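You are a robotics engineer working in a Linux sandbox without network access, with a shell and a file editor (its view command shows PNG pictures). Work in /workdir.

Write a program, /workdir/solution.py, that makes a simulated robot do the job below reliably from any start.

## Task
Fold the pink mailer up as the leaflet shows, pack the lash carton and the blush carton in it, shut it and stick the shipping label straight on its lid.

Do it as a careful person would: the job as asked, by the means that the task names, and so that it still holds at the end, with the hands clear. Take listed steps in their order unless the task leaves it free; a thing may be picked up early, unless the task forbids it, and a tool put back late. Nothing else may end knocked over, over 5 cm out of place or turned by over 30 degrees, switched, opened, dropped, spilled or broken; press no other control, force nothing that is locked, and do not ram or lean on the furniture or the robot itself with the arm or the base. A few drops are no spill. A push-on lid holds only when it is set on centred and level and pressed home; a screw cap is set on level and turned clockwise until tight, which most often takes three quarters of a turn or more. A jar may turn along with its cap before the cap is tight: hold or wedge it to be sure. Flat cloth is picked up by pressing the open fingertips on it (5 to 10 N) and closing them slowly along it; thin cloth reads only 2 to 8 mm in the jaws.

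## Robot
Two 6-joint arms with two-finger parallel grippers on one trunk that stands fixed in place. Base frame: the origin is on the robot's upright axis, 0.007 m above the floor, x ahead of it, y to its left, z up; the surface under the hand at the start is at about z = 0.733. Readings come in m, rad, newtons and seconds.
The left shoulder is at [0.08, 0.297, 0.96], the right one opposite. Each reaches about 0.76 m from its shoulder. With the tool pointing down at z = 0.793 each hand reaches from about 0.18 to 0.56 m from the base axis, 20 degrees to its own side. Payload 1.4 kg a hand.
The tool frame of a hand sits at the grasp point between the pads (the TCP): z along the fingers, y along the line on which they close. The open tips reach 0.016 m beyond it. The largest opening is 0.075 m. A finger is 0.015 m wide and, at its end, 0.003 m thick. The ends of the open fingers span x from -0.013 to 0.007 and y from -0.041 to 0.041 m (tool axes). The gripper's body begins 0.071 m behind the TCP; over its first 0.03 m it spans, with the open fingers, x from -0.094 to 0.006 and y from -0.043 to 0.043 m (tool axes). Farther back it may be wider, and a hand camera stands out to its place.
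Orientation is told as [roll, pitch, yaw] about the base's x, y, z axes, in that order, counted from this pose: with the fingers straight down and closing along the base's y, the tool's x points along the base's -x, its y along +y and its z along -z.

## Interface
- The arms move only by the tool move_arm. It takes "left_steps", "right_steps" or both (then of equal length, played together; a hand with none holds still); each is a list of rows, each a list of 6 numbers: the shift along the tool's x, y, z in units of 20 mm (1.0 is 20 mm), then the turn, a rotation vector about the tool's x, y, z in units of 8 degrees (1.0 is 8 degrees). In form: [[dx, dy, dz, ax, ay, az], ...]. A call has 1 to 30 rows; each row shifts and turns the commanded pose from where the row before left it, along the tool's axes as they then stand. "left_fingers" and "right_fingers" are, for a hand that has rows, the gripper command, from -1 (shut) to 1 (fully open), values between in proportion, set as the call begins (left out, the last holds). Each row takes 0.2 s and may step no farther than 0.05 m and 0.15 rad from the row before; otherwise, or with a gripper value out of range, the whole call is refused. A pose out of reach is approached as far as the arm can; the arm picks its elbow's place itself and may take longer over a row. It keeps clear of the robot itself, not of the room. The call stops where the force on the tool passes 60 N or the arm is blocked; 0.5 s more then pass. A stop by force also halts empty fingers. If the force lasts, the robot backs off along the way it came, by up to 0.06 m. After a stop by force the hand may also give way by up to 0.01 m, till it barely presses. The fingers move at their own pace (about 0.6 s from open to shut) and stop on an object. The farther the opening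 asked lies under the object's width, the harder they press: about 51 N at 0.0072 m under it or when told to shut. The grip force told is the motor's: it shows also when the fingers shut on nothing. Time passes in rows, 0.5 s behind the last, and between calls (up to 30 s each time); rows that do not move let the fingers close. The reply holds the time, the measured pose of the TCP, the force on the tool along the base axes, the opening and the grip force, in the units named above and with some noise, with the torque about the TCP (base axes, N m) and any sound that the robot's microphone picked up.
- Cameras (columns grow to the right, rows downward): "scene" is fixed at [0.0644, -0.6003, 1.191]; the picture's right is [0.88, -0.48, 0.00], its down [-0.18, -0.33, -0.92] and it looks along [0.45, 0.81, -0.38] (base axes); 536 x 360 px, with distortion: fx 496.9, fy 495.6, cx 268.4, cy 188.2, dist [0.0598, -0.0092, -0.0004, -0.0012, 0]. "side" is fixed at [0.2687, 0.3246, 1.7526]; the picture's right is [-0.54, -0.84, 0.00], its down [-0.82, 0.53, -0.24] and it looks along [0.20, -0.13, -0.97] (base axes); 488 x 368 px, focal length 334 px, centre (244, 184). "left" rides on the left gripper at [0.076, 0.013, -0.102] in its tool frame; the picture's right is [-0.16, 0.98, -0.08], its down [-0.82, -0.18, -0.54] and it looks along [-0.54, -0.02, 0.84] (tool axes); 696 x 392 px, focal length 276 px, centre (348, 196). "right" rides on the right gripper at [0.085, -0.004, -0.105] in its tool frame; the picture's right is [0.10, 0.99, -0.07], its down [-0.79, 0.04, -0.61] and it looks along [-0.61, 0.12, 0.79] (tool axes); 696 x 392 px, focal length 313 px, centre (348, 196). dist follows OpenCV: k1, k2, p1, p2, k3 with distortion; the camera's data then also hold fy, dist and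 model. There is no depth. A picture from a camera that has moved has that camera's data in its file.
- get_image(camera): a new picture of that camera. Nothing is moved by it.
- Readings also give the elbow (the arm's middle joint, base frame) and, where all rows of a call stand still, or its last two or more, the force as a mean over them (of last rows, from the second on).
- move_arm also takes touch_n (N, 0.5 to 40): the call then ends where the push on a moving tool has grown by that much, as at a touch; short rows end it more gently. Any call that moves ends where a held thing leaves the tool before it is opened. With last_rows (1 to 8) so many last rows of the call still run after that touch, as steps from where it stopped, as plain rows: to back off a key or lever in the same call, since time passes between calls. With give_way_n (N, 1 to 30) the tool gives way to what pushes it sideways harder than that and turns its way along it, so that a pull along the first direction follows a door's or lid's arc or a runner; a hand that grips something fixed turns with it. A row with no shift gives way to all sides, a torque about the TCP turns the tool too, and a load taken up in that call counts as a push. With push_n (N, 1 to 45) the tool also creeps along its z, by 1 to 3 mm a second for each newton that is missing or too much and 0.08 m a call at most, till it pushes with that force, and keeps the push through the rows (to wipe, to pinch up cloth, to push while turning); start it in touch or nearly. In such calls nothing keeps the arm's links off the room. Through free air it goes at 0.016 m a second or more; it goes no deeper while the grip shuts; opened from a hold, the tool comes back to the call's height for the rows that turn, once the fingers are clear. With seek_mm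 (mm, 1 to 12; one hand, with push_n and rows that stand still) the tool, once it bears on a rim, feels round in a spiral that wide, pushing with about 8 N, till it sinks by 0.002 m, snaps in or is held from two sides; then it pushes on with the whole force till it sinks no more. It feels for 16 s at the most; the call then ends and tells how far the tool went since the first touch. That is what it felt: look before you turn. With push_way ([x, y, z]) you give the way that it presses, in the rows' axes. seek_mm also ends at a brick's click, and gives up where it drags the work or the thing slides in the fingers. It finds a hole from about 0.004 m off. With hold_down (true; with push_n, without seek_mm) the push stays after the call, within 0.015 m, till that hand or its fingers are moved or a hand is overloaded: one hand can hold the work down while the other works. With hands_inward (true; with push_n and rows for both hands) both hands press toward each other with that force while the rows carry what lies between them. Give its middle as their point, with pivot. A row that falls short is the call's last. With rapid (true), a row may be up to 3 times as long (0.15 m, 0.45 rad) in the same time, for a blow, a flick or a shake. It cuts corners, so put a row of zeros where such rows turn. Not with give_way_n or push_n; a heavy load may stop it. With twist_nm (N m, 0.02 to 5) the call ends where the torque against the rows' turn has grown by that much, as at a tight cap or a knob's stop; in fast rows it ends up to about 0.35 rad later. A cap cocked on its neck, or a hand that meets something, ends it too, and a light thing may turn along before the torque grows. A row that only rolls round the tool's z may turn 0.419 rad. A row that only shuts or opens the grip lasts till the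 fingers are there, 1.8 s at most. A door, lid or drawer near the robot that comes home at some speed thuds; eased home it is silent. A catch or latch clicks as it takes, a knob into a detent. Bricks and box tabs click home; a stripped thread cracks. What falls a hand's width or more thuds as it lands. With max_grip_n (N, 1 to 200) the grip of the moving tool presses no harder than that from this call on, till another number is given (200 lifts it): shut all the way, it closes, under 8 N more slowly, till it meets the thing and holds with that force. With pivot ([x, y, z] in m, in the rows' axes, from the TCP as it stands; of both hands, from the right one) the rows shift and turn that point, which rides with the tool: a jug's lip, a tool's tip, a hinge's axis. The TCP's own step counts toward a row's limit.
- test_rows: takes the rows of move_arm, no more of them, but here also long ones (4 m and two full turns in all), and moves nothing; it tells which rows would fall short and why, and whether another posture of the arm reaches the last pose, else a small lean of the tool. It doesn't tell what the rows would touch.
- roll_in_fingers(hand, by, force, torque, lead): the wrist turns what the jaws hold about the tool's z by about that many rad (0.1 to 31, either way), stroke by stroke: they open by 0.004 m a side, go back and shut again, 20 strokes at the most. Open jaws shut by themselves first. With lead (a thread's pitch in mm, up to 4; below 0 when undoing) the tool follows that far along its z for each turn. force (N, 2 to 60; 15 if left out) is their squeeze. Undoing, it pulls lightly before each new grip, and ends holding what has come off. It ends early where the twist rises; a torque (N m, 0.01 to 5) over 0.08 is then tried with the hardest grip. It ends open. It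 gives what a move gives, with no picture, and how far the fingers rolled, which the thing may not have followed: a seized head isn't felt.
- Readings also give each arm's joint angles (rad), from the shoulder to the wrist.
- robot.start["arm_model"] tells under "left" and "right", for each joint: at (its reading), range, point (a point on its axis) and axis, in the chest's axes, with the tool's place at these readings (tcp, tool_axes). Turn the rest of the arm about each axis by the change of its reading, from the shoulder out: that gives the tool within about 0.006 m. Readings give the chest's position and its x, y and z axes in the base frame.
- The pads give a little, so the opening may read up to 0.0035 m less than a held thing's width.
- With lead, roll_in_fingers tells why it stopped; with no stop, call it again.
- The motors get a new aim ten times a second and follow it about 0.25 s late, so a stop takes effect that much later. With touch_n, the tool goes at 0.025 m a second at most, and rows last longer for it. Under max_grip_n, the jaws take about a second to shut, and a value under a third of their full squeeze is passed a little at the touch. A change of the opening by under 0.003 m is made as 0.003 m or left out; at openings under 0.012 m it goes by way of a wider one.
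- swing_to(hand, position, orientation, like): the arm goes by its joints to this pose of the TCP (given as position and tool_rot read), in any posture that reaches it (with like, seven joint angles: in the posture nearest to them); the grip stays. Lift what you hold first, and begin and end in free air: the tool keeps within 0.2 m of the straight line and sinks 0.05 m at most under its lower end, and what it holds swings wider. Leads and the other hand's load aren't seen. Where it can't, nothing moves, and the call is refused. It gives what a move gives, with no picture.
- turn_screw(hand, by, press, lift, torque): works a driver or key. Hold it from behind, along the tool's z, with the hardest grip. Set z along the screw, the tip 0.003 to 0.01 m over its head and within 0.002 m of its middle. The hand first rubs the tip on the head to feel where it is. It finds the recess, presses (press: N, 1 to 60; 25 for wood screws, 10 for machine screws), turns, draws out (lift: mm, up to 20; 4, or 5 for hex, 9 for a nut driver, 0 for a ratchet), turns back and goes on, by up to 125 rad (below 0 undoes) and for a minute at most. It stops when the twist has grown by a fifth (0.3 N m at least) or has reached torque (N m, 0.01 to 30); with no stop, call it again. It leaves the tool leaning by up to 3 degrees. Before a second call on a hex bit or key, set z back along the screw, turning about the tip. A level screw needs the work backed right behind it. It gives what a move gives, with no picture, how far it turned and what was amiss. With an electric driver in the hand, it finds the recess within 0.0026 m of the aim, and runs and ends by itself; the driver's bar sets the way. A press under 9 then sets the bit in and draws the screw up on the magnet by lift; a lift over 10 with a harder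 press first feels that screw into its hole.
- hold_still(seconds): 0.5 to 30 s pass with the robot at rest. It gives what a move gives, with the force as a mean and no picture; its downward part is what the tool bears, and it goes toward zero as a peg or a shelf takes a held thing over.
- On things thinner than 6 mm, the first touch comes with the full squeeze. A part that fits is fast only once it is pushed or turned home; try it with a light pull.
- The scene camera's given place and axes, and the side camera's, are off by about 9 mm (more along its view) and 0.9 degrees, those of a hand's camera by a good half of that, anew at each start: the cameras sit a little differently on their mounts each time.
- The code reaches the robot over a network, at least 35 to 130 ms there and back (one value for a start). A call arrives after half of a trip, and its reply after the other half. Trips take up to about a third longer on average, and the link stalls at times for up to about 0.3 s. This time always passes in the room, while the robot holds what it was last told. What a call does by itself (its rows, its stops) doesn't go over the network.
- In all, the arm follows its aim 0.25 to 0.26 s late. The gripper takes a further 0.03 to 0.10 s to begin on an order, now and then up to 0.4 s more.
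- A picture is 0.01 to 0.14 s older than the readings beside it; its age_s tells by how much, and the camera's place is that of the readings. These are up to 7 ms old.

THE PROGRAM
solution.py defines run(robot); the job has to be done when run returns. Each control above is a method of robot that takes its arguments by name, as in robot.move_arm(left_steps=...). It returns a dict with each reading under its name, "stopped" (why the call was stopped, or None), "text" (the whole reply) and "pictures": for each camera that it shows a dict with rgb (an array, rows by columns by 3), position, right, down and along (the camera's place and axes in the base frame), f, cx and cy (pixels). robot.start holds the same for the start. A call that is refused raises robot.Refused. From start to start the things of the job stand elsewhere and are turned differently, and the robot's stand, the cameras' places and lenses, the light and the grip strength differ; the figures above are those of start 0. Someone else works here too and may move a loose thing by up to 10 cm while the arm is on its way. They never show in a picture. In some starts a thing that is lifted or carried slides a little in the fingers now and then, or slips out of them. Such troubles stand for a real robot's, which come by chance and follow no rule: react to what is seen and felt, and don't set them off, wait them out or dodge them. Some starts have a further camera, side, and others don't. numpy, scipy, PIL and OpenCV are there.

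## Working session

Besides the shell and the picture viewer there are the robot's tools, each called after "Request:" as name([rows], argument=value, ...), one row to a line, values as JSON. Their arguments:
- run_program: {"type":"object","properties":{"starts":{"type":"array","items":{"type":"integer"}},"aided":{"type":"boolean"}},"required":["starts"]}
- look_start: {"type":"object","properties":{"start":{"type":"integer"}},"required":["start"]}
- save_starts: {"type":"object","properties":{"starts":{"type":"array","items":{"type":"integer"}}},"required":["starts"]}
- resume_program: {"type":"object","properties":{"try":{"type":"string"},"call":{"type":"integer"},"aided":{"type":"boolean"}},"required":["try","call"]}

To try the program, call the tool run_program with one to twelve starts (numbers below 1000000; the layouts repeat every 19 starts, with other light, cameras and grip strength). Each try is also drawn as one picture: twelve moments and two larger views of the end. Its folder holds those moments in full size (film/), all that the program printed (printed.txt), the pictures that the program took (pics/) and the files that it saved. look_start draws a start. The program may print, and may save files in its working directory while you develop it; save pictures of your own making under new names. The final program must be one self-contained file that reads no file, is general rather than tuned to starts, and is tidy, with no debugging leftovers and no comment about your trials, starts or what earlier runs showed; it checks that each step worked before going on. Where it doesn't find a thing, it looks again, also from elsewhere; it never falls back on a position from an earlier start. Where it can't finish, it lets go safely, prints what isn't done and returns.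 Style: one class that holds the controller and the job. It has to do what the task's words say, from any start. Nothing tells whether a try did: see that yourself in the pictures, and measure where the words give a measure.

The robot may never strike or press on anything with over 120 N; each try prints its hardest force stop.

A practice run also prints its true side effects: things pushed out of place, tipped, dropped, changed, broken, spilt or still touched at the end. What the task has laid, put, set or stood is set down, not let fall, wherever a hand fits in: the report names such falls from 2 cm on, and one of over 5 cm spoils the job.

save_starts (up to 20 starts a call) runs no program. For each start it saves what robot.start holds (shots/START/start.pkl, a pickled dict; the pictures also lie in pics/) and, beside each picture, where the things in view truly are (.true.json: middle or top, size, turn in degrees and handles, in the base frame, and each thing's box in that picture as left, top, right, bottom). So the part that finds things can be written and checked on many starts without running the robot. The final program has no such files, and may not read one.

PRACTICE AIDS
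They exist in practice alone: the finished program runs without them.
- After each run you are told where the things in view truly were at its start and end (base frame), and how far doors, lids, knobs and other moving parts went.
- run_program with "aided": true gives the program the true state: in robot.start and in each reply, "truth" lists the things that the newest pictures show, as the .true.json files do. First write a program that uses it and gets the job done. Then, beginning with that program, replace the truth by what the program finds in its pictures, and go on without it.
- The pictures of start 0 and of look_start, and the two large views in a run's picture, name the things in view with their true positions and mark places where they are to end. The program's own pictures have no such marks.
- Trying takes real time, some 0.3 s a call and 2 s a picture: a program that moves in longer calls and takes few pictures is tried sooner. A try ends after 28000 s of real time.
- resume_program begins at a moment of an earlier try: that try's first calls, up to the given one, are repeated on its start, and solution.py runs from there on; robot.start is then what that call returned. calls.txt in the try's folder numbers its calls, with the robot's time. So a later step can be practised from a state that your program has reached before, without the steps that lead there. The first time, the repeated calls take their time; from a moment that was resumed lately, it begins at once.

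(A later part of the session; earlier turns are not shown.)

View /workdir/v/a.png

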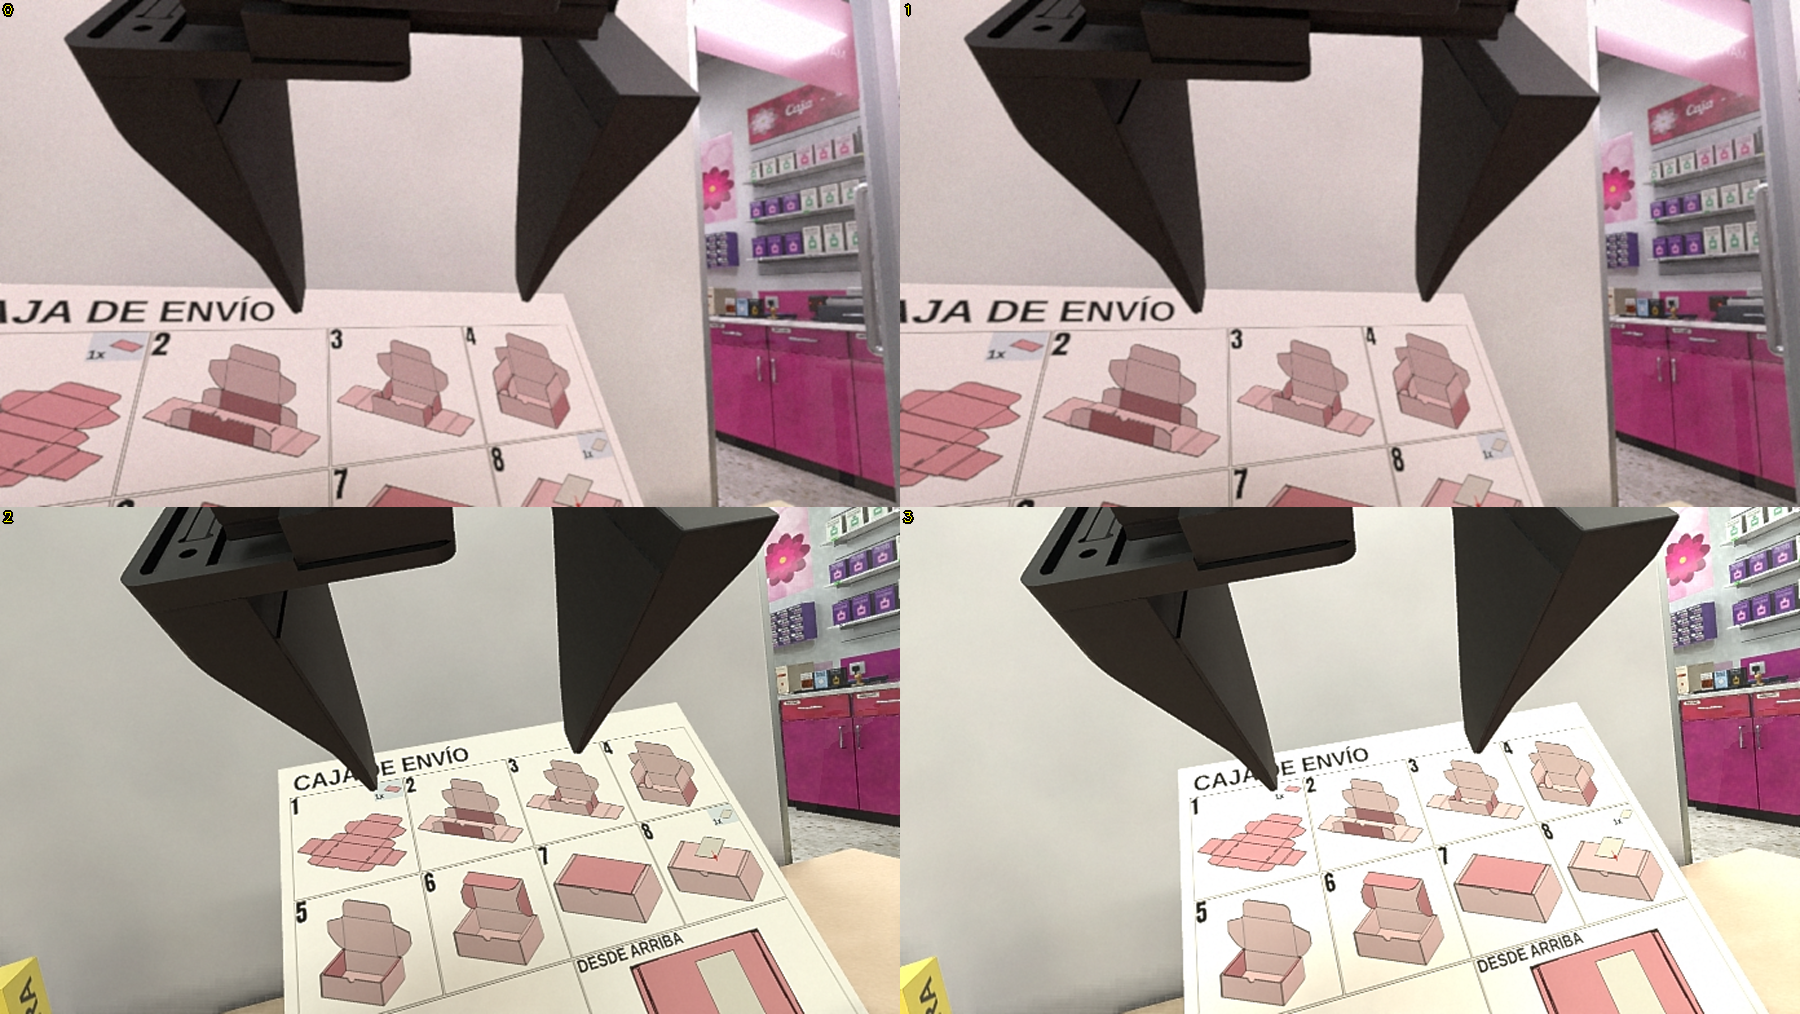

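View /workdir/v/b.png

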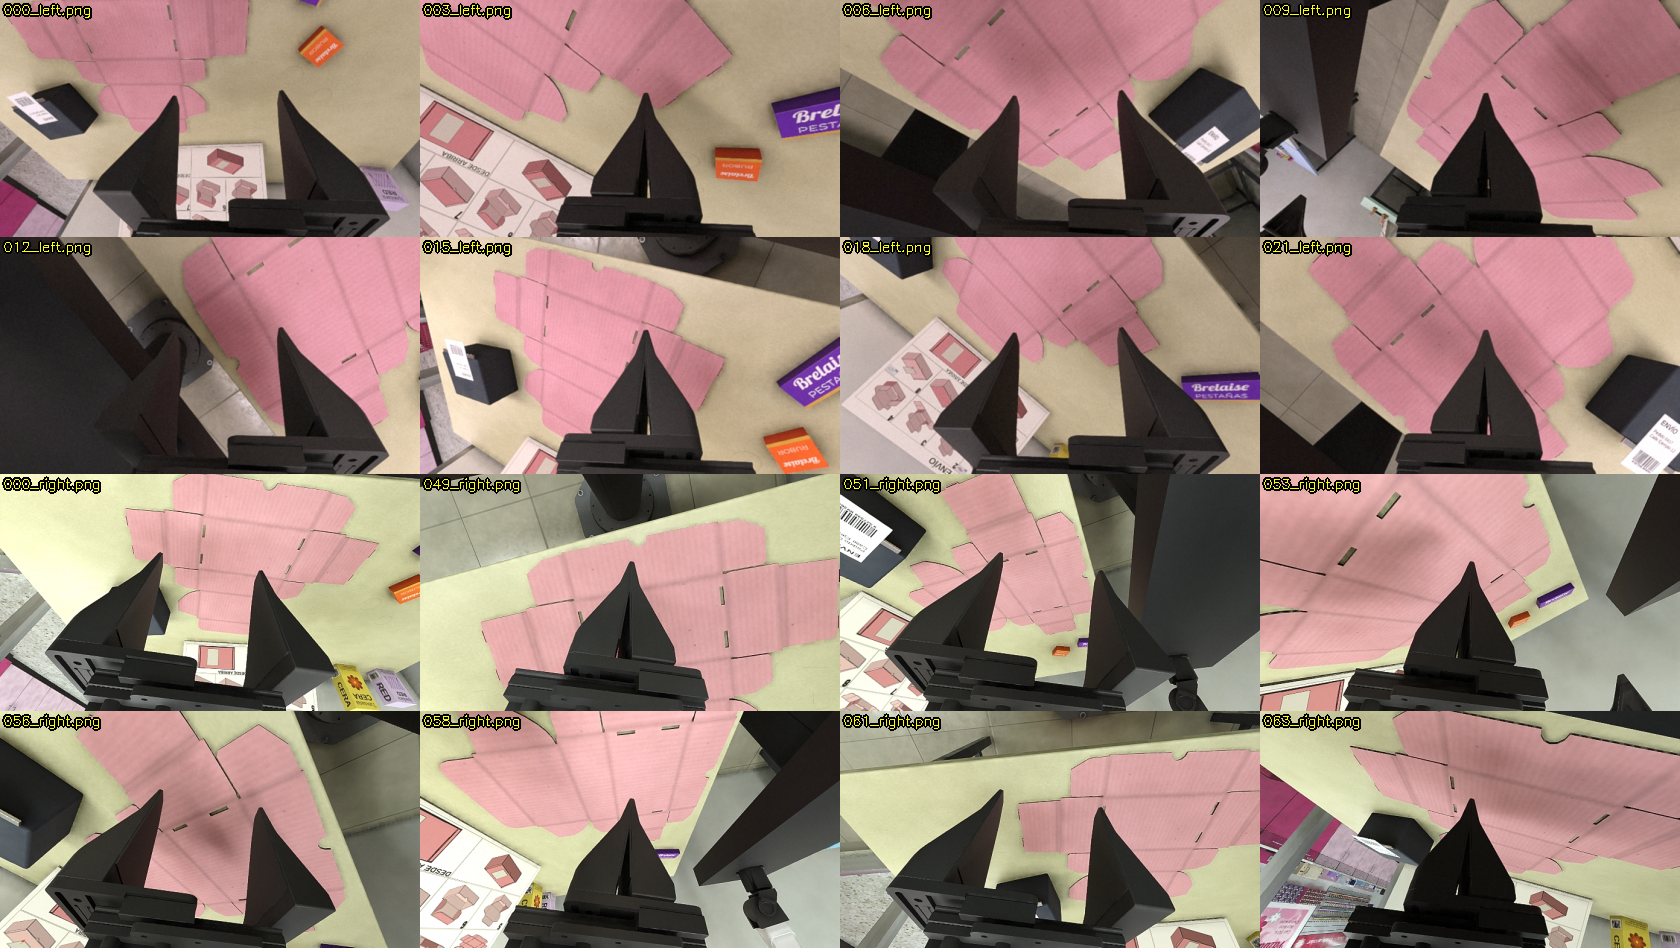

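```bash
cd /workdir; cat > dev/vis0.py <<'E'
import sys; sys.path.insert(0,'/workdir/dev')
from kin import *
from scipy.optimize import least_squares
from scipy import ndimage as ndi
def camRT(p):
    R=np.array([p['right'],p['down'],p['along']]).T; u,_,v=np.linalg.svd(R); return np.array(p['position']),u@v
def proj(p,t,R,X):
    x=(X-t)@R; z=np.maximum(x[:,2],1e-3); u,v=x[:,0]/z,x[:,1]/z
    if 'dist' in p:
        k1,k2,p1,p2,k3=p['dist']; r=np.minimum(u*u+v*v,1); g=1+k1*r+k2*r*r+k3*r**3
        u,v=u*g+2*p1*u*v+p2*(r+2*u*u),v*g+p1*(r+2*v*v)+2*p2*u*v
    return np.stack([p['f']*u+p['cx']-.5,p.get('fy',p['f'])*v+p['cy']-.5],1),x[:,2]
def pinkness(rgb):
    L=np.log(cv2.GaussianBlur(rgb.astype(np.float32),(0,0),0.7)+12); return L[...,0]+L[...,2]-2*L[...,1]
def pics(run):
    out=[]
    for e in pickle.load(open(run+'/log.pkl','rb')):
        for c,p in e[2].get('pictures',{}).items(): out.append((c,p,e[4],e[2].get('truth')))
    return out
def mpose(T):
    T={t['name']:t for t in T}; m=T['pink mailer']; y=np.radians(m['yaw'])
    a,b=T.get('pink mailer right inner wall'),T.get('pink mailer left inner wall')
    if a and b: d=np.array(a['handles'][0])+a['centre']-b['centre']-b['handles'][0]; y=np.arctan2(d[1],d[0])
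    return np.array(m['centre']),rz(y)
def rectify(p,t,R,c,M,s=2.5,z=0.0013):
    xs=(np.arange(int(480*s))+.5)/s-240; ys=300-(np.arange(int(430*s))+.5)/s
    X,Y=np.meshgrid(xs,ys); P=np.stack([X.ravel()/1e3,Y.ravel()/1e3,np.full(X.size,z)],1)@M.T+c
    uv,d=proj(p,t,R,P); uv=uv.reshape(*X.shape,2).astype(np.float32)
    return cv2.remap(p['rgb'],uv[...,0],uv[...,1],cv2.INTER_CUBIC)[...,::-1].copy()
def samples(poly,step):
    P=[];N=[]
    for a,b in zip(poly,np.roll(poly,-1,0)):
        l=np.linalg.norm(b-a)
        if l<8: continue
        n=max(1,int(l/step)); d=(b-a)/l
        for i in range(n): P.append(a+(b-a)*(i+.5)/n); N.append([d[1],-d[0]])
    return np.array(P),np.array(N)
def fitcam(p,t,R,c,M,poly,rngs=(40,25,15,8,4,3)):
    pk=pinkness(p['rgb']); lum=p['rgb'].astype(np.float32).mean(2); H,W=pk.shape
    P,N=samples(poly,4); z=np.zeros(len(P))
    N3=np.c_[N,z]@M.T; t0,R0=t,R; x=np.zeros(6)
    X=np.c_[P/1e3,z+.0013]@M.T+c
    for rg in rngs:
        uv,d=proj(p,t,R,X); T=proj(p,t,R,X+np.cross([0,0,1],N3)*1e-3)[0]-uv; n=np.c_[-T[:,1],T[:,0]]; n/=np.linalg.norm(n,axis=1)[:,None]+1e-9
        n*=np.sign(((proj(p,t,R,X+N3*1e-3)[0]-uv)*n).sum(1))[:,None]
        o=np.arange(-rg-3,rg+3.01,.5); S=uv[:,None]+o[None,:,None]*n[:,None]
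        pr=ndi.map_coordinates(pk,[S[...,1],S[...,0]],order=1,mode='nearest'); lu=ndi.map_coordinates(lum,[S[...,1],S[...,0]],order=1,mode='nearest')
        g=pr[:,4:-8]-pr[:,8:-4]; g[lu[:,12:]<75]=0; g[lu[:,:-12]<75]=0
        k=g.argmax(1); i=np.arange(len(k)); ok=(d>.02)&(g[i,k]>.12)&(uv[:,0]>3)&(uv[:,0]<W-4)&(uv[:,1]>3)&(uv[:,1]<H-4)
        tg=(uv+n*o[6:-6][k][:,None])[ok]
        f=lambda x:np.r_[((proj(p,t0+x[:3],ex(x[3:])@R0,X[ok])[0]-tg)*n[ok]).sum(1)/max(.5,rg/6),x[:3]/.02,x[3:]/.1]
        r=least_squares(f,x,loss='cauchy',x_scale=[.001]*3+[.005]*3); x=r.x; t,R=t0+x[:3],ex(x[3:])@R0
    return t,R,ok.sum(),np.median(abs(r.fun))*.5
E
cat > t1.py <<'E'
from dev.vis0 import *
half=np.array([(10,-119),(95,-119),(125,-117),(145,-103),(145,-59),(98,-59),(98,-57),(168,-57),(168,-54),(227,-54),(227,54),(168,54),(168,57),(98,57),(98,59),(145,59),(145,103),(125,117),(95,119),(87,122),(110,135),(128,155),(137,180),(137,205),(120,222),(87,225),(86,229),(86,272),(75,286),(10,286)],float)
poly=np.r_[half,half[::-1]*[-1,1]]
P=pics('runs/003_start0'); c,M=mpose(P[0][3])
acc=[]
for cam,p,rd,T in P:
    if cam in SIDE:
        t,R=camRT(p); t2,R2,n,e=fitcam(p,t,R,c,M,poly)
        print(cam,n,round(e,2),((t2-t)*1e3).round(1),np.degrees(rv(R2@R.T)).round(1))
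        if n>120 and e<.6:
            im=rectify(p,t2,R2,c,M,3).astype(np.float32); m=ndi.minimum_filter(ndi.maximum_filter(im.mean(2),15),25)>90
            im=(im*(150/np.median(im[m].mean(1)))).astype(np.float16)
            im[~m]=np.nan
            if cam=='left': acc.append(im)
im=np.nan_to_num(np.nanmean(np.array(acc),0,dtype=np.float32)).clip(0,255).astype(np.uint8)
cv2.imwrite('v/rect.png',im)
im=im[:,720:].copy()
for x in range(0,240,20): cv2.line(im,(x*3,0),(x*3,8),(0,0,0)); cv2.putText(im,str(x),(x*3,20),0,.4,(0,0,0))
for y in range(-120,300,20): cv2.line(im,(0,(300-y)*3),(8,(300-y)*3),(0,0,0)); cv2.putText(im,str(y),(10,(300-y)*3),0,.4,(0,0,0))
cv2.imwrite('v/a.png',im)
E
python3 t1.py 2>&1 | grep -v Warn
```

```text
  im=np.nan_to_num(np.nanmean(np.array(acc),0,dtype=np.float32)).clip(0,255).astype(np.uint8)
right 337 0.67 [ 5.2 -1.8  0.4] [-2.1  0.8  2.7]
left 343 0.81 [-0.4 -1.6 -9.4] [-0.3 -0.4  1.1]
left 140 0.49 [-0.6 -1.  -2. ] [-0.4  0.3  0.1]
left 229 0.93 [-0.9 -5.  -5.1] [1.  1.3 0.4]
left 292 0.64 [ 0.5 -6.  -1.3] [0.1 0.2 0.8]
left 177 0.71 [-0.5  4.6 -9.2] [-0.3  0.3  1.6]
left 270 0.52 [ 4.4 -0.3 -8. ] [-0.6  0.4  1. ]
left 258 0.54 [ 4.1 -1.8 -3.2] [-0.   1.2  1.8]
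left 257 0.54 [ 3.9 -3.4 -6.6] [0.7 1.8 0.4]
left 311 0.57 [-3.7 -6.8 -1. ] [0.  0.8 0.6]
left 204 0.62 [ 4.7  1.9 -5.2] [-0.3  0.3  1.2]
left 303 0.95 [-2.5 -7.8  1.7] [0.6 0.7 0.5]
left 208 0.61 [ 5.7  0.3 -4.6] [ 0.5  1.1 -0.2]
left 313 0.56 [-3.5 -6.8 -1.6] [0.2 0.4 0.8]
left 132 0.46 [ 8.  12.9 -5.7] [-1.8  1.5  1.2]
left 262 0.89 [-3.1 -7.3  2.1] [0.6 0.9 1.4]
left 214 0.65 [-0.5 -2.3 -2.5] [-0.   0.5  0.1]
left 170 0.55 [ 3.   2.7 -3.4] [ 0.3 -0.   1.4]
right 287 0.78 [15.9  1.1  7.3] [-1.9  1.1  2.3]
right 144 0.34 [  5.8 -11.7  -3.8] [-1.4 -0.7  2.4]
right 223 0.64 [12.3 -2.7  2. ] [-2.   1.2  2.7]
right 328 0.76 [-0.6  1.3  3.4] [-1.7  0.3  2.5]
right 316 0.95 [ 2.9 -7.1 -2.6] [-2.6  1.   2.3]
right 100 0.59 [27.3 32.7 35.9] [-5.3  8.9 -5. ]
right 262 0.53 [10.2 -5.   5.1] [-3.7  0.8  2.2]
right 181 0.98 [15.9 11.3  1.8] [-4.1  1.9  1.6]
right 106 0.37 [ 7.7 -0.1 -1.6] [-3.2 -1.6  2.1]
right 221 1.03 [-1.4  2.7 -3.4] [-2.8  0.7  1.5]
right 277 0.58 [ 6.7 -8.8 -2. ] [-3.2  0.5  2.4]
right 203 0.99 [2.  3.2 1.8] [-1.3 -0.3  2.1]
right 273 0.56 [ 5.4 -6.6 -0.3] [-3.2  1.1  2.3]
right 234 0.52 [  1.4 -16.5  -4.5] [-2.8 -0.   2.6]
right 173 0.71 [ 1.4  3.5 -2.4] [-3.  -1.   0.8]
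right 248 0.53 [15.2 -6.9  2.7] [-1.9  1.   2.9]
left 64 0.11 [-17.2  14.4  -0.4] [-1.  -0.6  0.8]
left 0 0.0 [0. 0. 0.] [0. 0. 0.]
left 0 0.0 [0. 0. 0.] [0. 0. 0.]
```

View /workdir/v/a.png

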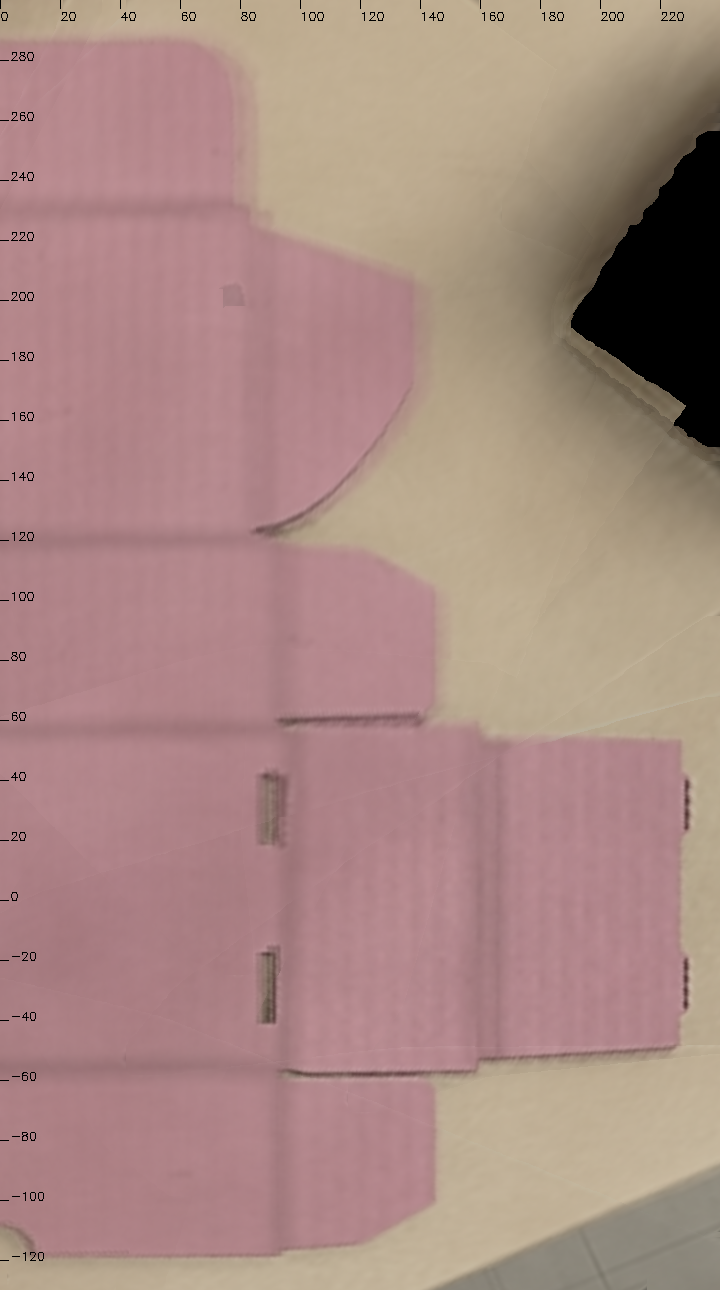

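```bash
cd /workdir; cat > t1.py <<'E'
from dev.vis0 import *
import warnings; warnings.simplefilter('ignore')
half=np.array([(12,-119.3),(95,-119.3),(95,-117.5),(123,-115.5),(147,-101.5),(147,-62),(98,-60),(98,-58),(161,-58),(161,-53.5),(168,-53.5),(229,-51.5),(229,51.5),(168,53.5),(161,53.5),(161,58),(98,58),(98,60),(147,62),(147,101.5),(123,115.5),(95,117.5),(95,119.3),(87,122),(98,125),(110,132),(121,143),(131,156),(140,171),(140,207),(87,224),(87,229),(83,229),(81,272),(77,281),(66,286),(10,286)],float)
poly=np.r_[half,half[::-1]*[-1,1]]
acc=0;cnt=0
for run in ['runs/003_start0','runs/003_start15']:
  P=pics(run); c,M=mpose(P[0][3])
  for cam,p,rd,T in P:
    if cam in SIDE:
        t,R=camRT(p); t2,R2,n,e=fitcam(p,t,R,c,M,poly)
        print(round(e,2),end=' ')
        if n>200 and e<.5:
            im=rectify(p,t2,R2,c,M,3).astype(np.float32); m=ndi.minimum_filter(ndi.maximum_filter(im.mean(2),15),25)>90
            im=(im*(150/np.median(im[m].mean(1))))
            acc=acc+im*m[...,None]; cnt=cnt+m[...,None]
acc=acc+acc[:,::-1];cnt=cnt+cnt[:,::-1]
im=acc/np.maximum(cnt,1); g=im.mean(2); pk=pinkness(im)
X=lambda i:(i+.5)/3-240; Y=lambda j:300-(j+.5)/3; I=lambda x:int((x+240)*3); J=lambda y:int((300-y)*3)
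def mins(pr,f): 
    pr=ndi.gaussian_filter1d(pr,3); b=ndi.gaussian_filter1d(pr,20); return [round(f(i),1) for i in range(5,len(pr)-5) if pr[i]==pr[i-5:i+6].min() and b[i]-pr[i]>2.5]
print();print(mins(g[J(12):J(-12)].mean(0),X)); print(mins(g[J(38):J(22)].mean(0),X)); print(mins(g[:,I(-60):I(60)].mean(1),Y)); print(mins(g[J(100):J(70)].mean(0),X))
for a,b in zip(half,half[1:]):
    l=np.linalg.norm(b-a)
    if l<8: continue
    n=np.array([b[1]-a[1],a[0]-b[0]])/l; o=np.arange(-5,5,.1); out=[]
    for u in(.2,.8):
        q=a+(b-a)*u+o[:,None]*n; pr=ndi.map_coordinates(ndi.gaussian_filter(pk,2),[(300-q[:,1])*3-.5,(q[:,0]+240)*3-.5],order=3); out.append(round(float(o[np.diff(pr).argmin()]),1))
    print(a,b,out)
im=im.clip(0,255).astype(np.uint8)
cv2.imwrite('v/rect.png',im)
for q in half: cv2.circle(im,(I(q[0]),J(q[1])),1,(255,0,0),-1)
cv2.imwrite('v/a.png',im[:,720:])
E
python3 t1.py 2>&1 | grep -v Warn
```

```text
0.49 0.06 0.37 0.1 0.44 0.48 0.04 0.44 0.44 0.46 0.45 0.46 0.3 0.02 0.3 0.46 0.46 0.36 0.48 0.04 0.45 0.47 0.47 0.43 0.48 0.48 0.11 0.51 0.43 0.48 0.42 0.28 0.22 0.44 0.08 0.0 0.0 0.17 0.48 0.47 0.39 0.44 0.38 0.03 0.42 0.44 0.46 0.43 0.05 0.38 0.45 0.42 0.47 0.48 0.52 0.04 0.46 0.43 0.46 0.33 0.46 0.47 0.02 0.42 0.35 0.09 0.41 0.4 0.48 0.44 0.48 0.0 0.0 0.0 
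[-167.8, -161.5, -97.5, 97.5, 161.5, 167.8]
[-230.5, -167.8, -161.5, -92.2, 92.2, 161.5, 167.8, 230.5]
[284.2, 229.5, 119.8, 57.5, -55.5, -119.2]
[-146.8, -94.5, 94.5, 146.8]
[  12.  -119.3] [  95.  -119.3] [-0.0, -0.0]
[  95.  -117.5] [ 123.  -115.5] [-0.1, -0.0]
[ 123.  -115.5] [ 147.  -101.5] [-0.4, -0.2]
[ 147.  -101.5] [147. -62.] [-0.0, -0.0]
[147. -62.] [ 98. -60.] [0.8, -0.5]
[ 98. -58.] [161. -58.] [0.8, 0.3]
[168.  -53.5] [229.  -51.5] [0.4, -0.2]
[229.  -51.5] [229.   51.5] [2.3, 2.3]
[229.   51.5] [168.   53.5] [-0.2, 0.3]
[161.  58.] [98. 58.] [0.5, 2.4]
[98. 60.] [147.  62.] [1.7, 3.0]
[147.  62.] [147.  101.5] [-0.1, -0.1]
[147.  101.5] [123.  115.5] [0.3, -0.0]
[123.  115.5] [ 95.  117.5] [0.4, 0.3]
[ 95.  119.3] [ 87. 122.] [-0.0, 2.0]
[ 87. 122.] [ 98. 125.] [1.0, 1.2]
[ 98. 125.] [110. 132.] [1.2, 1.2]
[110. 132.] [121. 143.] [1.3, 1.4]
[121. 143.] [131. 156.] [1.5, 1.5]
[131. 156.] [140. 171.] [1.5, 1.6]
[140. 171.] [140. 207.] [0.5, 0.5]
[140. 207.] [ 87. 224.] [-1.9, -1.1]
[ 83. 229.] [ 81. 272.] [-0.3, 0.6]
[ 81. 272.] [ 77. 281.] [-0.6, -1.4]
[ 77. 281.] [ 66. 286.] [-1.1, -0.2]
[ 66. 286.] [ 10. 286.] [0.6, 0.1]
```

View /workdir/v/a.png

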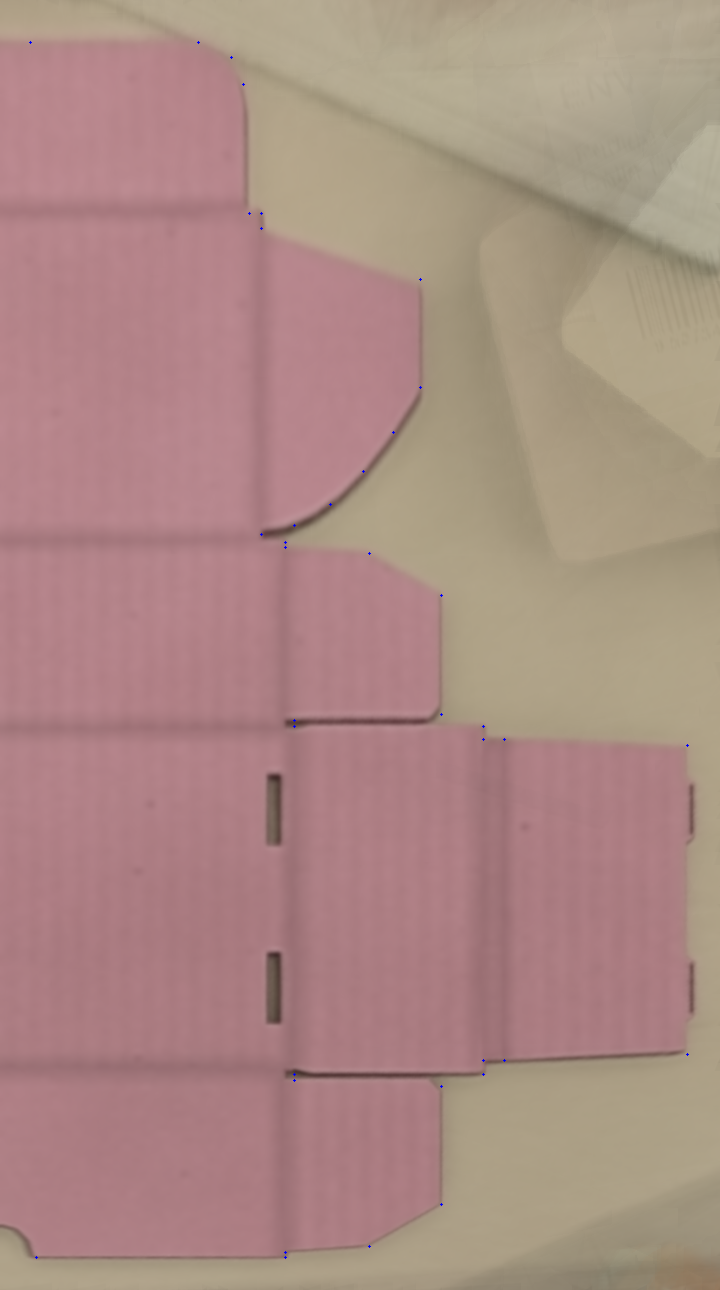

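```bash
cd /workdir
python3 - <<'E'
import re
s=open('dev/vis0.py').read()
s=s.replace("def pics(run)","""HALF=np.array([(12,-119.5),(95,-119.5),(95,-117.5),(123,-115.5),(147,-101.5),(147,-62.5),(144,-59.5),(144,-58),(161.3,-58),(161.3,-53.6),(168,-53.6),(229,-51.3),(229,-40),(229,-35),(229,-29),(229,-23),(229,-17),(229,17),(229,23),(229,29),(229,35),(229,40),(229,51.3),(168,53.6),(161.3,53.6),(161.3,58),(144,58),(144,59.5),(147,62.5),(147,101.5),(123,115.5),(95,117.5),(91,119.4),(87.2,122),(98,124.5),(110,131.5),(121,142.5),(131,155),(140.3,170),(140.3,205),(87.2,222.5),(87.2,229.2),(82,229.2),(82,266),(80.5,273.7),(76.1,280.1),(69.7,284.5),(62,286),(1,286)],float)
POLY=np.r_[HALF,HALF[::-1]*[-1,1],[(-6,-119),(0,-119),(6,-119)]]
def pics(run)""")
s=s.replace("        uv,d=proj(p,t,R,X); T=","""        if rg==4 and ok.sum()>20:
            q=(tg+5*n[ok]).astype(int).clip(0,[W-1,H-1]); tc=np.median(p['rgb'][q[:,1],q[:,0]],0); pk=cv2.GaussianBlur(p['rgb']@(np.array([1,-2,1])/tc),(0,0),.7)
        uv,d=proj(p,t,R,X); T=""")
s=s.replace("tg=(uv+n*o[6:-6][k][:,None])[ok]","k=k.clip(1,g.shape[1]-2); sub=((g[i,k-1]-g[i,k+1])/(g[i,k-1]+g[i,k+1]-2*g[i,k]-1e-9)/2).clip(-1,1); tg=(uv+n*(o[6:-6][k]+.5*sub)[:,None])[ok]")
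s=s.replace("g=pr[:,4:-8]-pr[:,8:-4]","g=(pr[:,4:-8]-pr[:,8:-4]+pr[:,5:-7]-pr[:,7:-5])*.65")
open('dev/vis0.py','w').write(s)
E
cat > t2.py <<'E'
from dev.vis0 import *
import os
def grav(h,q):
    p,R,P,A=chain(h,q); cm=[((P[1]+P[2])/2,1.47,1),((P[2]+P[3])/2,.98,2),((P[3]+P[4])/2,.47,3),(P[4]+R[:,2]*.03,.4,4),(P[4]+R[:,2]*.08,.7,5)]
    return np.array([sum(A[j]@np.cross(c-P[j],[0,0,-9.81*m]) for c,m,k in cm if k>=j) for j in range(6)])
for run in ['runs/003_start0','runs/003_start15']:
  P=pics(run); c,M=mpose(P[0][3])
  for h in SIDE:
    D=[]
    for cam,p,rd,T in P:
      if cam==h:
        t,R=camRT(p); t2,R2,n,e=fitcam(p,t,R,c,M,POLY)
        pp,Rr=np.array(rd[h+'_position']),rpy(*rd[h+'_tool_rot'],deg=False)
        if n>150 and e<.4: D.append((ik(h,pp,Rr)[0],Rr.T@(t-pp),Rr.T@R,t2,R2,e))
    print(run,h,len(D),np.mean([d[-1] for d in D]))
    G=[grav(h,d[0]) for d in D]
    for mode in [0,1,2]:
      def f(x):
        o=[]
        for (q,tc,Rc,t2,R2,e),g in zip(D,G):
            p,R,_,_=chain(h,q+x[:6]+x[12:18]*g*(mode>0)+x[18:24]*np.tanh(g/.05)*(mode>1))
            t=p+R@(tc+x[6:9])+x[24:27]; Rc2=rz(x[27])@R@ex(x[9:12])@Rc; t=c+rz(x[27])@(t-c)
            v=-Rc.T@tc
            o+=[(t+Rc2@v-t2-R2@v)*1e3,np.degrees(rv(Rc2@R2.T))*3]
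        return np.r_[np.concatenate(o),x[:6]/.05,x[6:9]/.008,x[9:12]/.015,x[12:18]/.03,x[18:24]/.02,x[24:27]/.001,x[27]/.003]
      r=least_squares(f,np.zeros(28)); e=r.fun[:-28].reshape(-1,6); x=r.x
      print(' mode',mode,'rms mm',e[:,:3].std(0).round(2),'deg',(e[:,3:].std(0)/3).round(2),'off',np.degrees(x[:6]).round(1),'mount',(x[6:9]*1e3).round(1),np.degrees(x[9:12]).round(1),'flex',np.degrees(x[12:18]).round(2),'bl',np.degrees(x[18:24]).round(2))
E
python3 t2.py
```

```text
runs/003_start0 left 14 0.1262678751191689
 mode 0 rms mm [1.11 1.06 0.55] deg [0.13 0.26 0.17] off [ 0.3  0.3 -0.2  1.2 -0.1  0.4] mount [-2.7 -0.2  2.8] [ 0.1 -0.4 -0. ] flex [ 0. -0.  0.  0.  0.  0.] bl [-0. -0.  0.  0.  0.  0.]
 mode 1 rms mm [0.59 1.1  0.59] deg [0.09 0.15 0.16] off [ 0.3 -0.1 -0.3  1.5 -0.1  0.4] mount [-2.7 -0.   4.8] [ 0.  -0.3 -0.1] flex [ 0.    0.02 -0.03  0.9   0.45  0.  ] bl [-0.  0.  0. -0. -0. -0.]
 mode 2 rms mm [0.61 1.08 0.6 ] deg [0.09 0.14 0.16] off [ 0.3 -0.  -0.2  1.4 -0.1  0.4] mount [-2.7 -0.   4.7] [ 0.  -0.3 -0.1] flex [ 0.    0.02 -0.03  0.58  0.48  0.  ] bl [ 0.   -0.01 -0.04  0.15 -0.01 -0.  ]
runs/003_start0 right 14 0.16962303842399037
 mode 0 rms mm [0.84 1.24 1.33] deg [0.15 0.2  0.19] off [-0.3  1.1 -0.9  1.2 -0.4  2.6] mount [ 0.6 -1.7 -2. ] [ 0.1  0.4 -0.2] flex [ 0.  0. -0.  0.  0. -0.] bl [-0.  0. -0. -0.  0. -0.]
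 mode 1 rms mm [0.97 0.62 1.08] deg [0.17 0.13 0.19] off [-0.3  0.6 -2.5  1.2 -0.4  2.6] mount [ 0.1 -1.7 -0.7] [ 0.2  0.4 -0.2] flex [ 0.    0.03  0.27  0.61 -0.18 -0.  ] bl [-0. -0.  0.  0.  0. -0.]
 mode 2 rms mm [0.96 0.62 1.09] deg [0.17 0.12 0.19] off [-0.3  0.6 -2.1  1.2 -0.4  2.6] mount [ 0.1 -1.7 -0.7] [ 0.2  0.4 -0.2] flex [ 0.    0.03  0.28  0.55 -0.06 -0.  ] bl [-0.    0.09 -0.34  0.04 -0.03  0.  ]
runs/003_start15 left 13 0.16326663666666003
 mode 0 rms mm [0.93 1.1  1.15] deg [0.15 0.2  0.24] off [ 0.2 -0.   0.1 -0.1  0.4  3.7] mount [0.9 2.5 0.9] [ 0.2 -0.3 -0.4] flex [-0.  0.  0. -0.  0. -0.] bl [-0.  0.  0. -0.  0. -0.]
 mode 1 rms mm [0.62 0.95 0.85] deg [0.14 0.09 0.25] off [ 0.1 -1.5  0.5  0.   0.4  3.9] mount [0.7 2.8 2.7] [ 0.1 -0.2 -0.4] flex [ 0.    0.11 -0.02  0.67  0.63 -0.  ] bl [-0. -0.  0.  0.  0.  0.]
 mode 2 rms mm [0.6  0.89 0.85] deg [0.17 0.08 0.25] off [ 0.1 -1.3  0.5 -0.1  0.4  3.9] mount [0.8 2.8 2.5] [ 0.1 -0.2 -0.4] flex [-0.    0.11 -0.04  0.35  1.04 -0.  ] bl [ 0.   -0.2   0.08  0.14 -0.1  -0.  ]
runs/003_start15 right 14 0.14042822922039963
 mode 0 rms mm [0.97 1.25 1.59] deg [0.31 0.25 0.25] off [ 0.5 -0.4  1.2 -2.6 -0.3 -1.4] mount [-5.6  0.7 -1.6] [-0.1 -0.3  0.1] flex [-0. -0.  0. -0. -0. -0.] bl [-0. -0.  0. -0. -0.  0.]
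 mode 1 rms mm [0.61 1.15 1.49] deg [0.24 0.16 0.24] off [ 0.5 -1.6  0.6 -2.4 -0.3 -1.4] mount [-5.4  0.9  0.5] [-0.1 -0.3  0.1] flex [ 0.    0.09  0.16  0.55  0.91 -0.  ] bl [-0. -0.  0.  0. -0.  0.]
 mode 2 rms mm [0.56 1.14 1.46] deg [0.25 0.15 0.25] off [ 0.5 -1.4  0.5 -2.5 -0.3 -1.5] mount [-5.4  1.   0.4] [-0.1 -0.3  0.1] flex [0.   0.09 0.16 0.75 1.94 0.  ] bl [-0.   -0.23  0.08 -0.1  -0.26  0.  ]
```

```bash
cd /workdir
cat >> dev/base0.py <<'E'
    def ang(s,tag=''):
        T=s.log[-1][2].get('truth') or []
        m=[t for t in T if t['name']=='pink mailer']
        print('  >',tag,(m[0]['centre'],m[0]['yaw'],m[0]['tilt']) if m else None,{''.join(w[0] for w in t['name'].split()[2:]):round(t['now']) for t in T if 'now' in t and abs(t['now'])>.9})
E
cat > dev/e3.py <<'E'
def run(robot):
    b=B(robot); b.quiet=True
    m=[t for t in robot.start['truth'] if t['name']=='pink mailer'][0]
    c=np.array(m['centre']); c[2]=m['foot_top_z'][0]; M=rz(np.radians(m['yaw']))
    W=lambda x,y,z:c+M@np.array([x,y,z])/1e3
    def tip(h,p,R,**k): return b.go(h,W(*p)-R@[0,0,.016],R,**k)
    try:
        sc=robot.start['pictures']['scene']; a=sc['along']; p=sc['position']+a*.33-[0,0,.05]; y=np.degrees(np.arctan2(a[1],a[0]))
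        b.go('right',p,rpy(0,0,y-90),right_fingers=-1); b.pic('scene')
        b.go('right',p,rpy(0,0,y)); b.pic('scene')
        b.go('right',p,rpy(0,0,y-45)); b.pic('scene')
        b.go('right',p,rpy(0,0,y-135)); b.pic('scene')
        b.go('right',p,rpy(0,0,y-180)); b.pic('scene')
        b.go('right',p,rpy(0,0,y-180),right_fingers=1); b.pic('scene')
        b.go('right',p,rpy(0,0,y-120)); b.pic('scene')
        b.quiet=False
        RL=rpy(-25,0,0)
        tip('left',(-70,0,60),RL,left_fingers=-1)
        tip('left',(-70,0,8),RL)
        tip('left',(-70,0,0),RL)
        tip('left',(-70,0,-10),RL)
        tip('left',(-70,0,-20),RL); b.ang()
        RR=rpy(35,0,0)
        tip('right',(245,-10,150),RR,right_fingers=-1)
        tip('right',(245,-10,10),RR)
        tip('right',(245,-10,-3),RR); b.pic('right')
        tip('right',(230,-10,-1),RR); b.ang()
        tip('right',(220,-10,0),RR); b.ang();b.pic('right')
        tip('right',(218,-10,10),RR); b.ang()
        tip('right',(210,-10,25),RR); b.ang();b.pic('right','scene'); b.ang()
        tip('right',(190,-10,45),RR); b.ang()
        tip('right',(160,-10,60),RR); b.ang();b.pic('right','scene'); b.ang()
        tip('right',(120,-10,80),RR); b.ang()
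        tip('right',(80,-10,85),RR); b.ang();b.pic('right','scene'); b.ang()
        tip('right',(200,-10,120),RR); b.ang();b.pic('right','scene'); b.ang()
        b.call('hold_still',seconds=5);b.ang()
    finally: b.save()
E
cat dev/kin.py dev/base0.py dev/e3.py > solution.py
```

```text
(no output)
```

Request:
run_program(starts=[15], aided=true)

```text
start 15: the program ran to its end; ended at 41 s after 42 calls; force stops 0; side effects: order box is still touched; picture: runs/004_start15/film.png
truly, at the start (base frame, m): pink mailer middle [0.354, 0.031, 0.743], turned -89.0 degrees; lash carton middle [0.266, 0.363, 0.75], turned 163.0 degrees; pink mailer inside top [0.358, 0.031, 0.745], turned -89.0 degrees; blush carton middle [0.383, 0.398, 0.751], turned -34.0 degrees; shipping label middle [0.498, -0.21, 0.817], turned -74.0 degrees; pink mailer right front ear middle [0.27, -0.091, 0.743], turned to -0.0 degrees (shut 90.0, open 0.0); pink mailer front wall middle [0.267, 0.029, 0.743], turned to 0.0 degrees (shut 90.0, open 0.0); pink mailer right outer wall middle [0.357, -0.099, 0.743], turned to -0.0 degrees (shut 90.0, open 0.0); pink mailer right wall top middle [0.358, -0.134, 0.743], turned to 0.0 degrees (shut 90.0, open 0.0); pink mailer right inner wall middle [0.359, -0.168, 0.743], turned to 0.0 degrees (shut 90.0, open 0.0); pink mailer left inner wall middle [0.35, 0.23, 0.743], turned to 0.0 degrees (shut 90.0, open 0.0); pink mailer left wall top middle [0.35, 0.196, 0.743], turned to 0.0 degrees (shut 90.0, open 0.0); pink mailer right back ear middle [0.444, -0.087, 0.743], turned to 0.0 degrees (shut 90.0, open 0.0); pink mailer left outer wall middle [0.351, 0.161, 0.743], turned to -0.0 degrees (shut 90.0,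 open 0.0); pink mailer back wall middle [0.442, 0.033, 0.743], turned to -0.0 degrees (shut 90.0, open 0.0); pink mailer left front ear middle [0.265, 0.149, 0.743], turned to -0.0 degrees (shut 90.0, open 0.0)
truly, at the end (base frame, m): pink mailer middle [0.358, 0.023, 0.743], turned -89.0 degrees; lash carton middle [0.266, 0.363, 0.75], turned 163.0 degrees; pink mailer inside top [0.362, 0.023, 0.745], turned -89.0 degrees; blush carton middle [0.383, 0.398, 0.751], turned -34.0 degrees; shipping label middle [0.498, -0.21, 0.817], turned -74.0 degrees; pink mailer left outer wall middle [0.357, 0.153, 0.743], turned to 0.0 degrees (shut 90.0, open 0.0); pink mailer left wall top middle [0.356, 0.188, 0.743], turned to -0.0 degrees (shut 90.0, open 0.0); pink mailer left back ear middle [0.443, 0.144, 0.743], turned to 0.0 degrees (shut 90.0, open 0.0); pink mailer left front ear middle [0.27, 0.142, 0.743], turned to 0.0 degrees (shut 90.0, open 0.0); pink mailer back wall middle [0.447, 0.024, 0.743], turned to -0.0 degrees (shut 90.0, open 0.0); pink mailer left inner wall middle [0.356, 0.222, 0.743], turned to -0.0 degrees (shut 90.0, open 0.0); pink mailer front wall middle [0.271, 0.022, 0.743], turned to 0.0 degrees (shut 90.0, open 0.0); pink mailer right inner wall middle [0.361, -0.176, 0.743], turned to -0.0 degrees (shut 90.0, open 0.0); pink mailer right wall top middle [0.36, -0.142, 0.743], turned to -0.1 degrees (shut 90.0, open 0.0); pink mailer right outer wall middle [0.36, -0.107, 0.743], turned to 0.0 degrees (shut 90.0, open 0.0); pink mailer right front ear middle [0.273, -0.098, 0.743], turned to 0.0 degrees (shut 90.0, open 0.0)
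truly, parts that move: pink mailer right front ear turns from 90 (shut) to 0 (open) degrees: -0 at the start, -0 to -0 on the way, 0 at the end; pink mailer front wall turns from 90 (shut) to 0 (open) degrees: 0 at the start, 0 to 0 on the way, 0 at the end; pink mailer right outer wall turns from 90 (shut) to 0 (open) degrees: -0 at the start, -0 to 1.3 on the way, 0 at the end; pink mailer right wall top turns from 90 (shut) to 0 (open) degrees: 0 at the start, -0.1 to 5 on the way, -0.1 at the end; pink mailer right inner wall turns from 90 (shut) to 0 (open) degrees: 0 at the start, 0 to 4.9 on the way, -0 at the end; pink mailer left inner wall turns from 90 (shut) to 0 (open) degrees: 0 at the start, 0 to 0 on the way, -0 at the end; pink mailer left wall top turns from 90 (shut) to 0 (open) degrees: 0 at the start, 0 to 0 on the way, -0 at the end; pink mailer right back ear turns from 90 (shut) to 0 (open) degrees: 0 at the start, 0 to 0 on the way, 0 at the end
left 18.4 [0.353 0.108 0.817] err [1.3 3.6 1.1] [ 0.4 -0.4  0. ] F [4.4, 0.2, -0.8] None []
left 19.4 [0.353 0.108 0.765] err [1.6 1.8 2.4] [ 0.4 -0.3  0.1] F [0.6, 1.1, 2.2] None []
left 20.2 [0.353 0.108 0.757] err [1.6 1.4 2.7] [ 0.3 -0.1  0.2] F [0.2, 0.8, 1.1] None []
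left 21.0 [0.353 0.108 0.747] err [ 3.  -1.8 12.1] [-0.8 -0.4  0.2] F [0.6, 1.0, 6.7] None []
left 21.8 [0.353 0.108 0.737] err [ 5.3 -6.8 20.8] [-2.5 -0.3  0.1] F [-2.1, 3.7, 10.9] None []
  >  ([0.357, 0.021, 0.743], -89.0, 0) {}
right 23.9 [ 0.348 -0.223  0.905] err [-2.   1.5  0.1] [ 0.   0.3 -0.2] F [-2.7, 1.2, -0.1] None []
right 25.3 [ 0.348 -0.223  0.765] err [ 1.4  0.2 -1.8] [-0.1 -0.2 -0.1] F [-1.2, 0.6, 1.3] None []
right 26.1 [ 0.348 -0.223  0.752] err [1.1 0.1 3. ] [ 0.1 -0.  -0.1] F [-0.4, -1.4, 5.5] None []
right 27.0 [ 0.348 -0.208  0.754] err [ 2.  -8.9  1.3] [-0.9 -0.1 -0.8] F [2.2, -9.1, 6.8] None []
  >  ([0.357, 0.02, 0.743], -89.0, 0) {}
right 27.8 [ 0.348 -0.198  0.755] err [  1.9 -17.7   0.7] [-3.  -0.2 -1. ] F [1.0, -10.4, 5.5] None []
  >  ([0.357, 0.02, 0.743], -89.0, 0) {}
right 28.6 [ 0.348 -0.196  0.765] err [  1.6 -18.7  -8.6] [-4.3 -0.4 -0.3] F [1.8, -6.3, -2.4] None []
  >  ([0.358, 0.021, 0.743], -89.0, 0) {}
right 29.4 [ 0.348 -0.188  0.78 ] err [  1.8 -23.2  -9.2] [-5.4 -0.8 -0.2] F [1.5, -6.2, -0.7] None []
  >  ([0.358, 0.023, 0.743], -89.0, 0) {'riw': 5, 'rwt': 5, 'row': 1}
  >  ([0.358, 0.023, 0.743], -89.0, 0) {'riw': 5, 'rwt': 5, 'row': 1}
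right 30.4 [ 0.347 -0.168  0.8  ] err [-1.  -3.5 -4.2] [-1.9 -0.1  0.2] F [3.9, -0.1, -2.2] None []
  >  ([0.358, 0.024, 0.743], -89.0, 0) {}
right 31.2 [ 0.347 -0.138  0.815] err [-1.  -0.6 -0.2] [-0.7  0.1  0. ] F [3.3, 0.0, -1.6] None []
  >  ([0.358, 0.024, 0.743], -89.0, 0) {}
  >  ([0.358, 0.024, 0.743], -89.0, 0) {}
right 32.4 [ 0.346 -0.098  0.835] err [-1.   0.8 -0.3] [0.1 0.5 0.1] F [0.1, -0.8, -3.1] None []
  >  ([0.358, 0.024, 0.743], -89.0, 0) {}
right 33.3 [ 0.345 -0.058  0.84 ] err [-0.4 -0.8 -0.8] [0.1 0.3 0.1] F [-4.0, -2.5, 1.0] None []
  >  ([0.358, 0.023, 0.743], -89.0, 0) {}
  >  ([0.358, 0.023, 0.743], -89.0, 0) {}
right 34.9 [ 0.347 -0.178  0.875] err [-3.  -1.9 -4.9] [-0.5  0.7 -0.2] F [-0.1, 0.5, -2.1] None []
  >  ([0.358, 0.023, 0.743], -89.0, 0) {}
  >  ([0.358, 0.023, 0.743], -89.0, 0) {}
  >  ([0.358, 0.023, 0.743], -89.0, 0) {}
```

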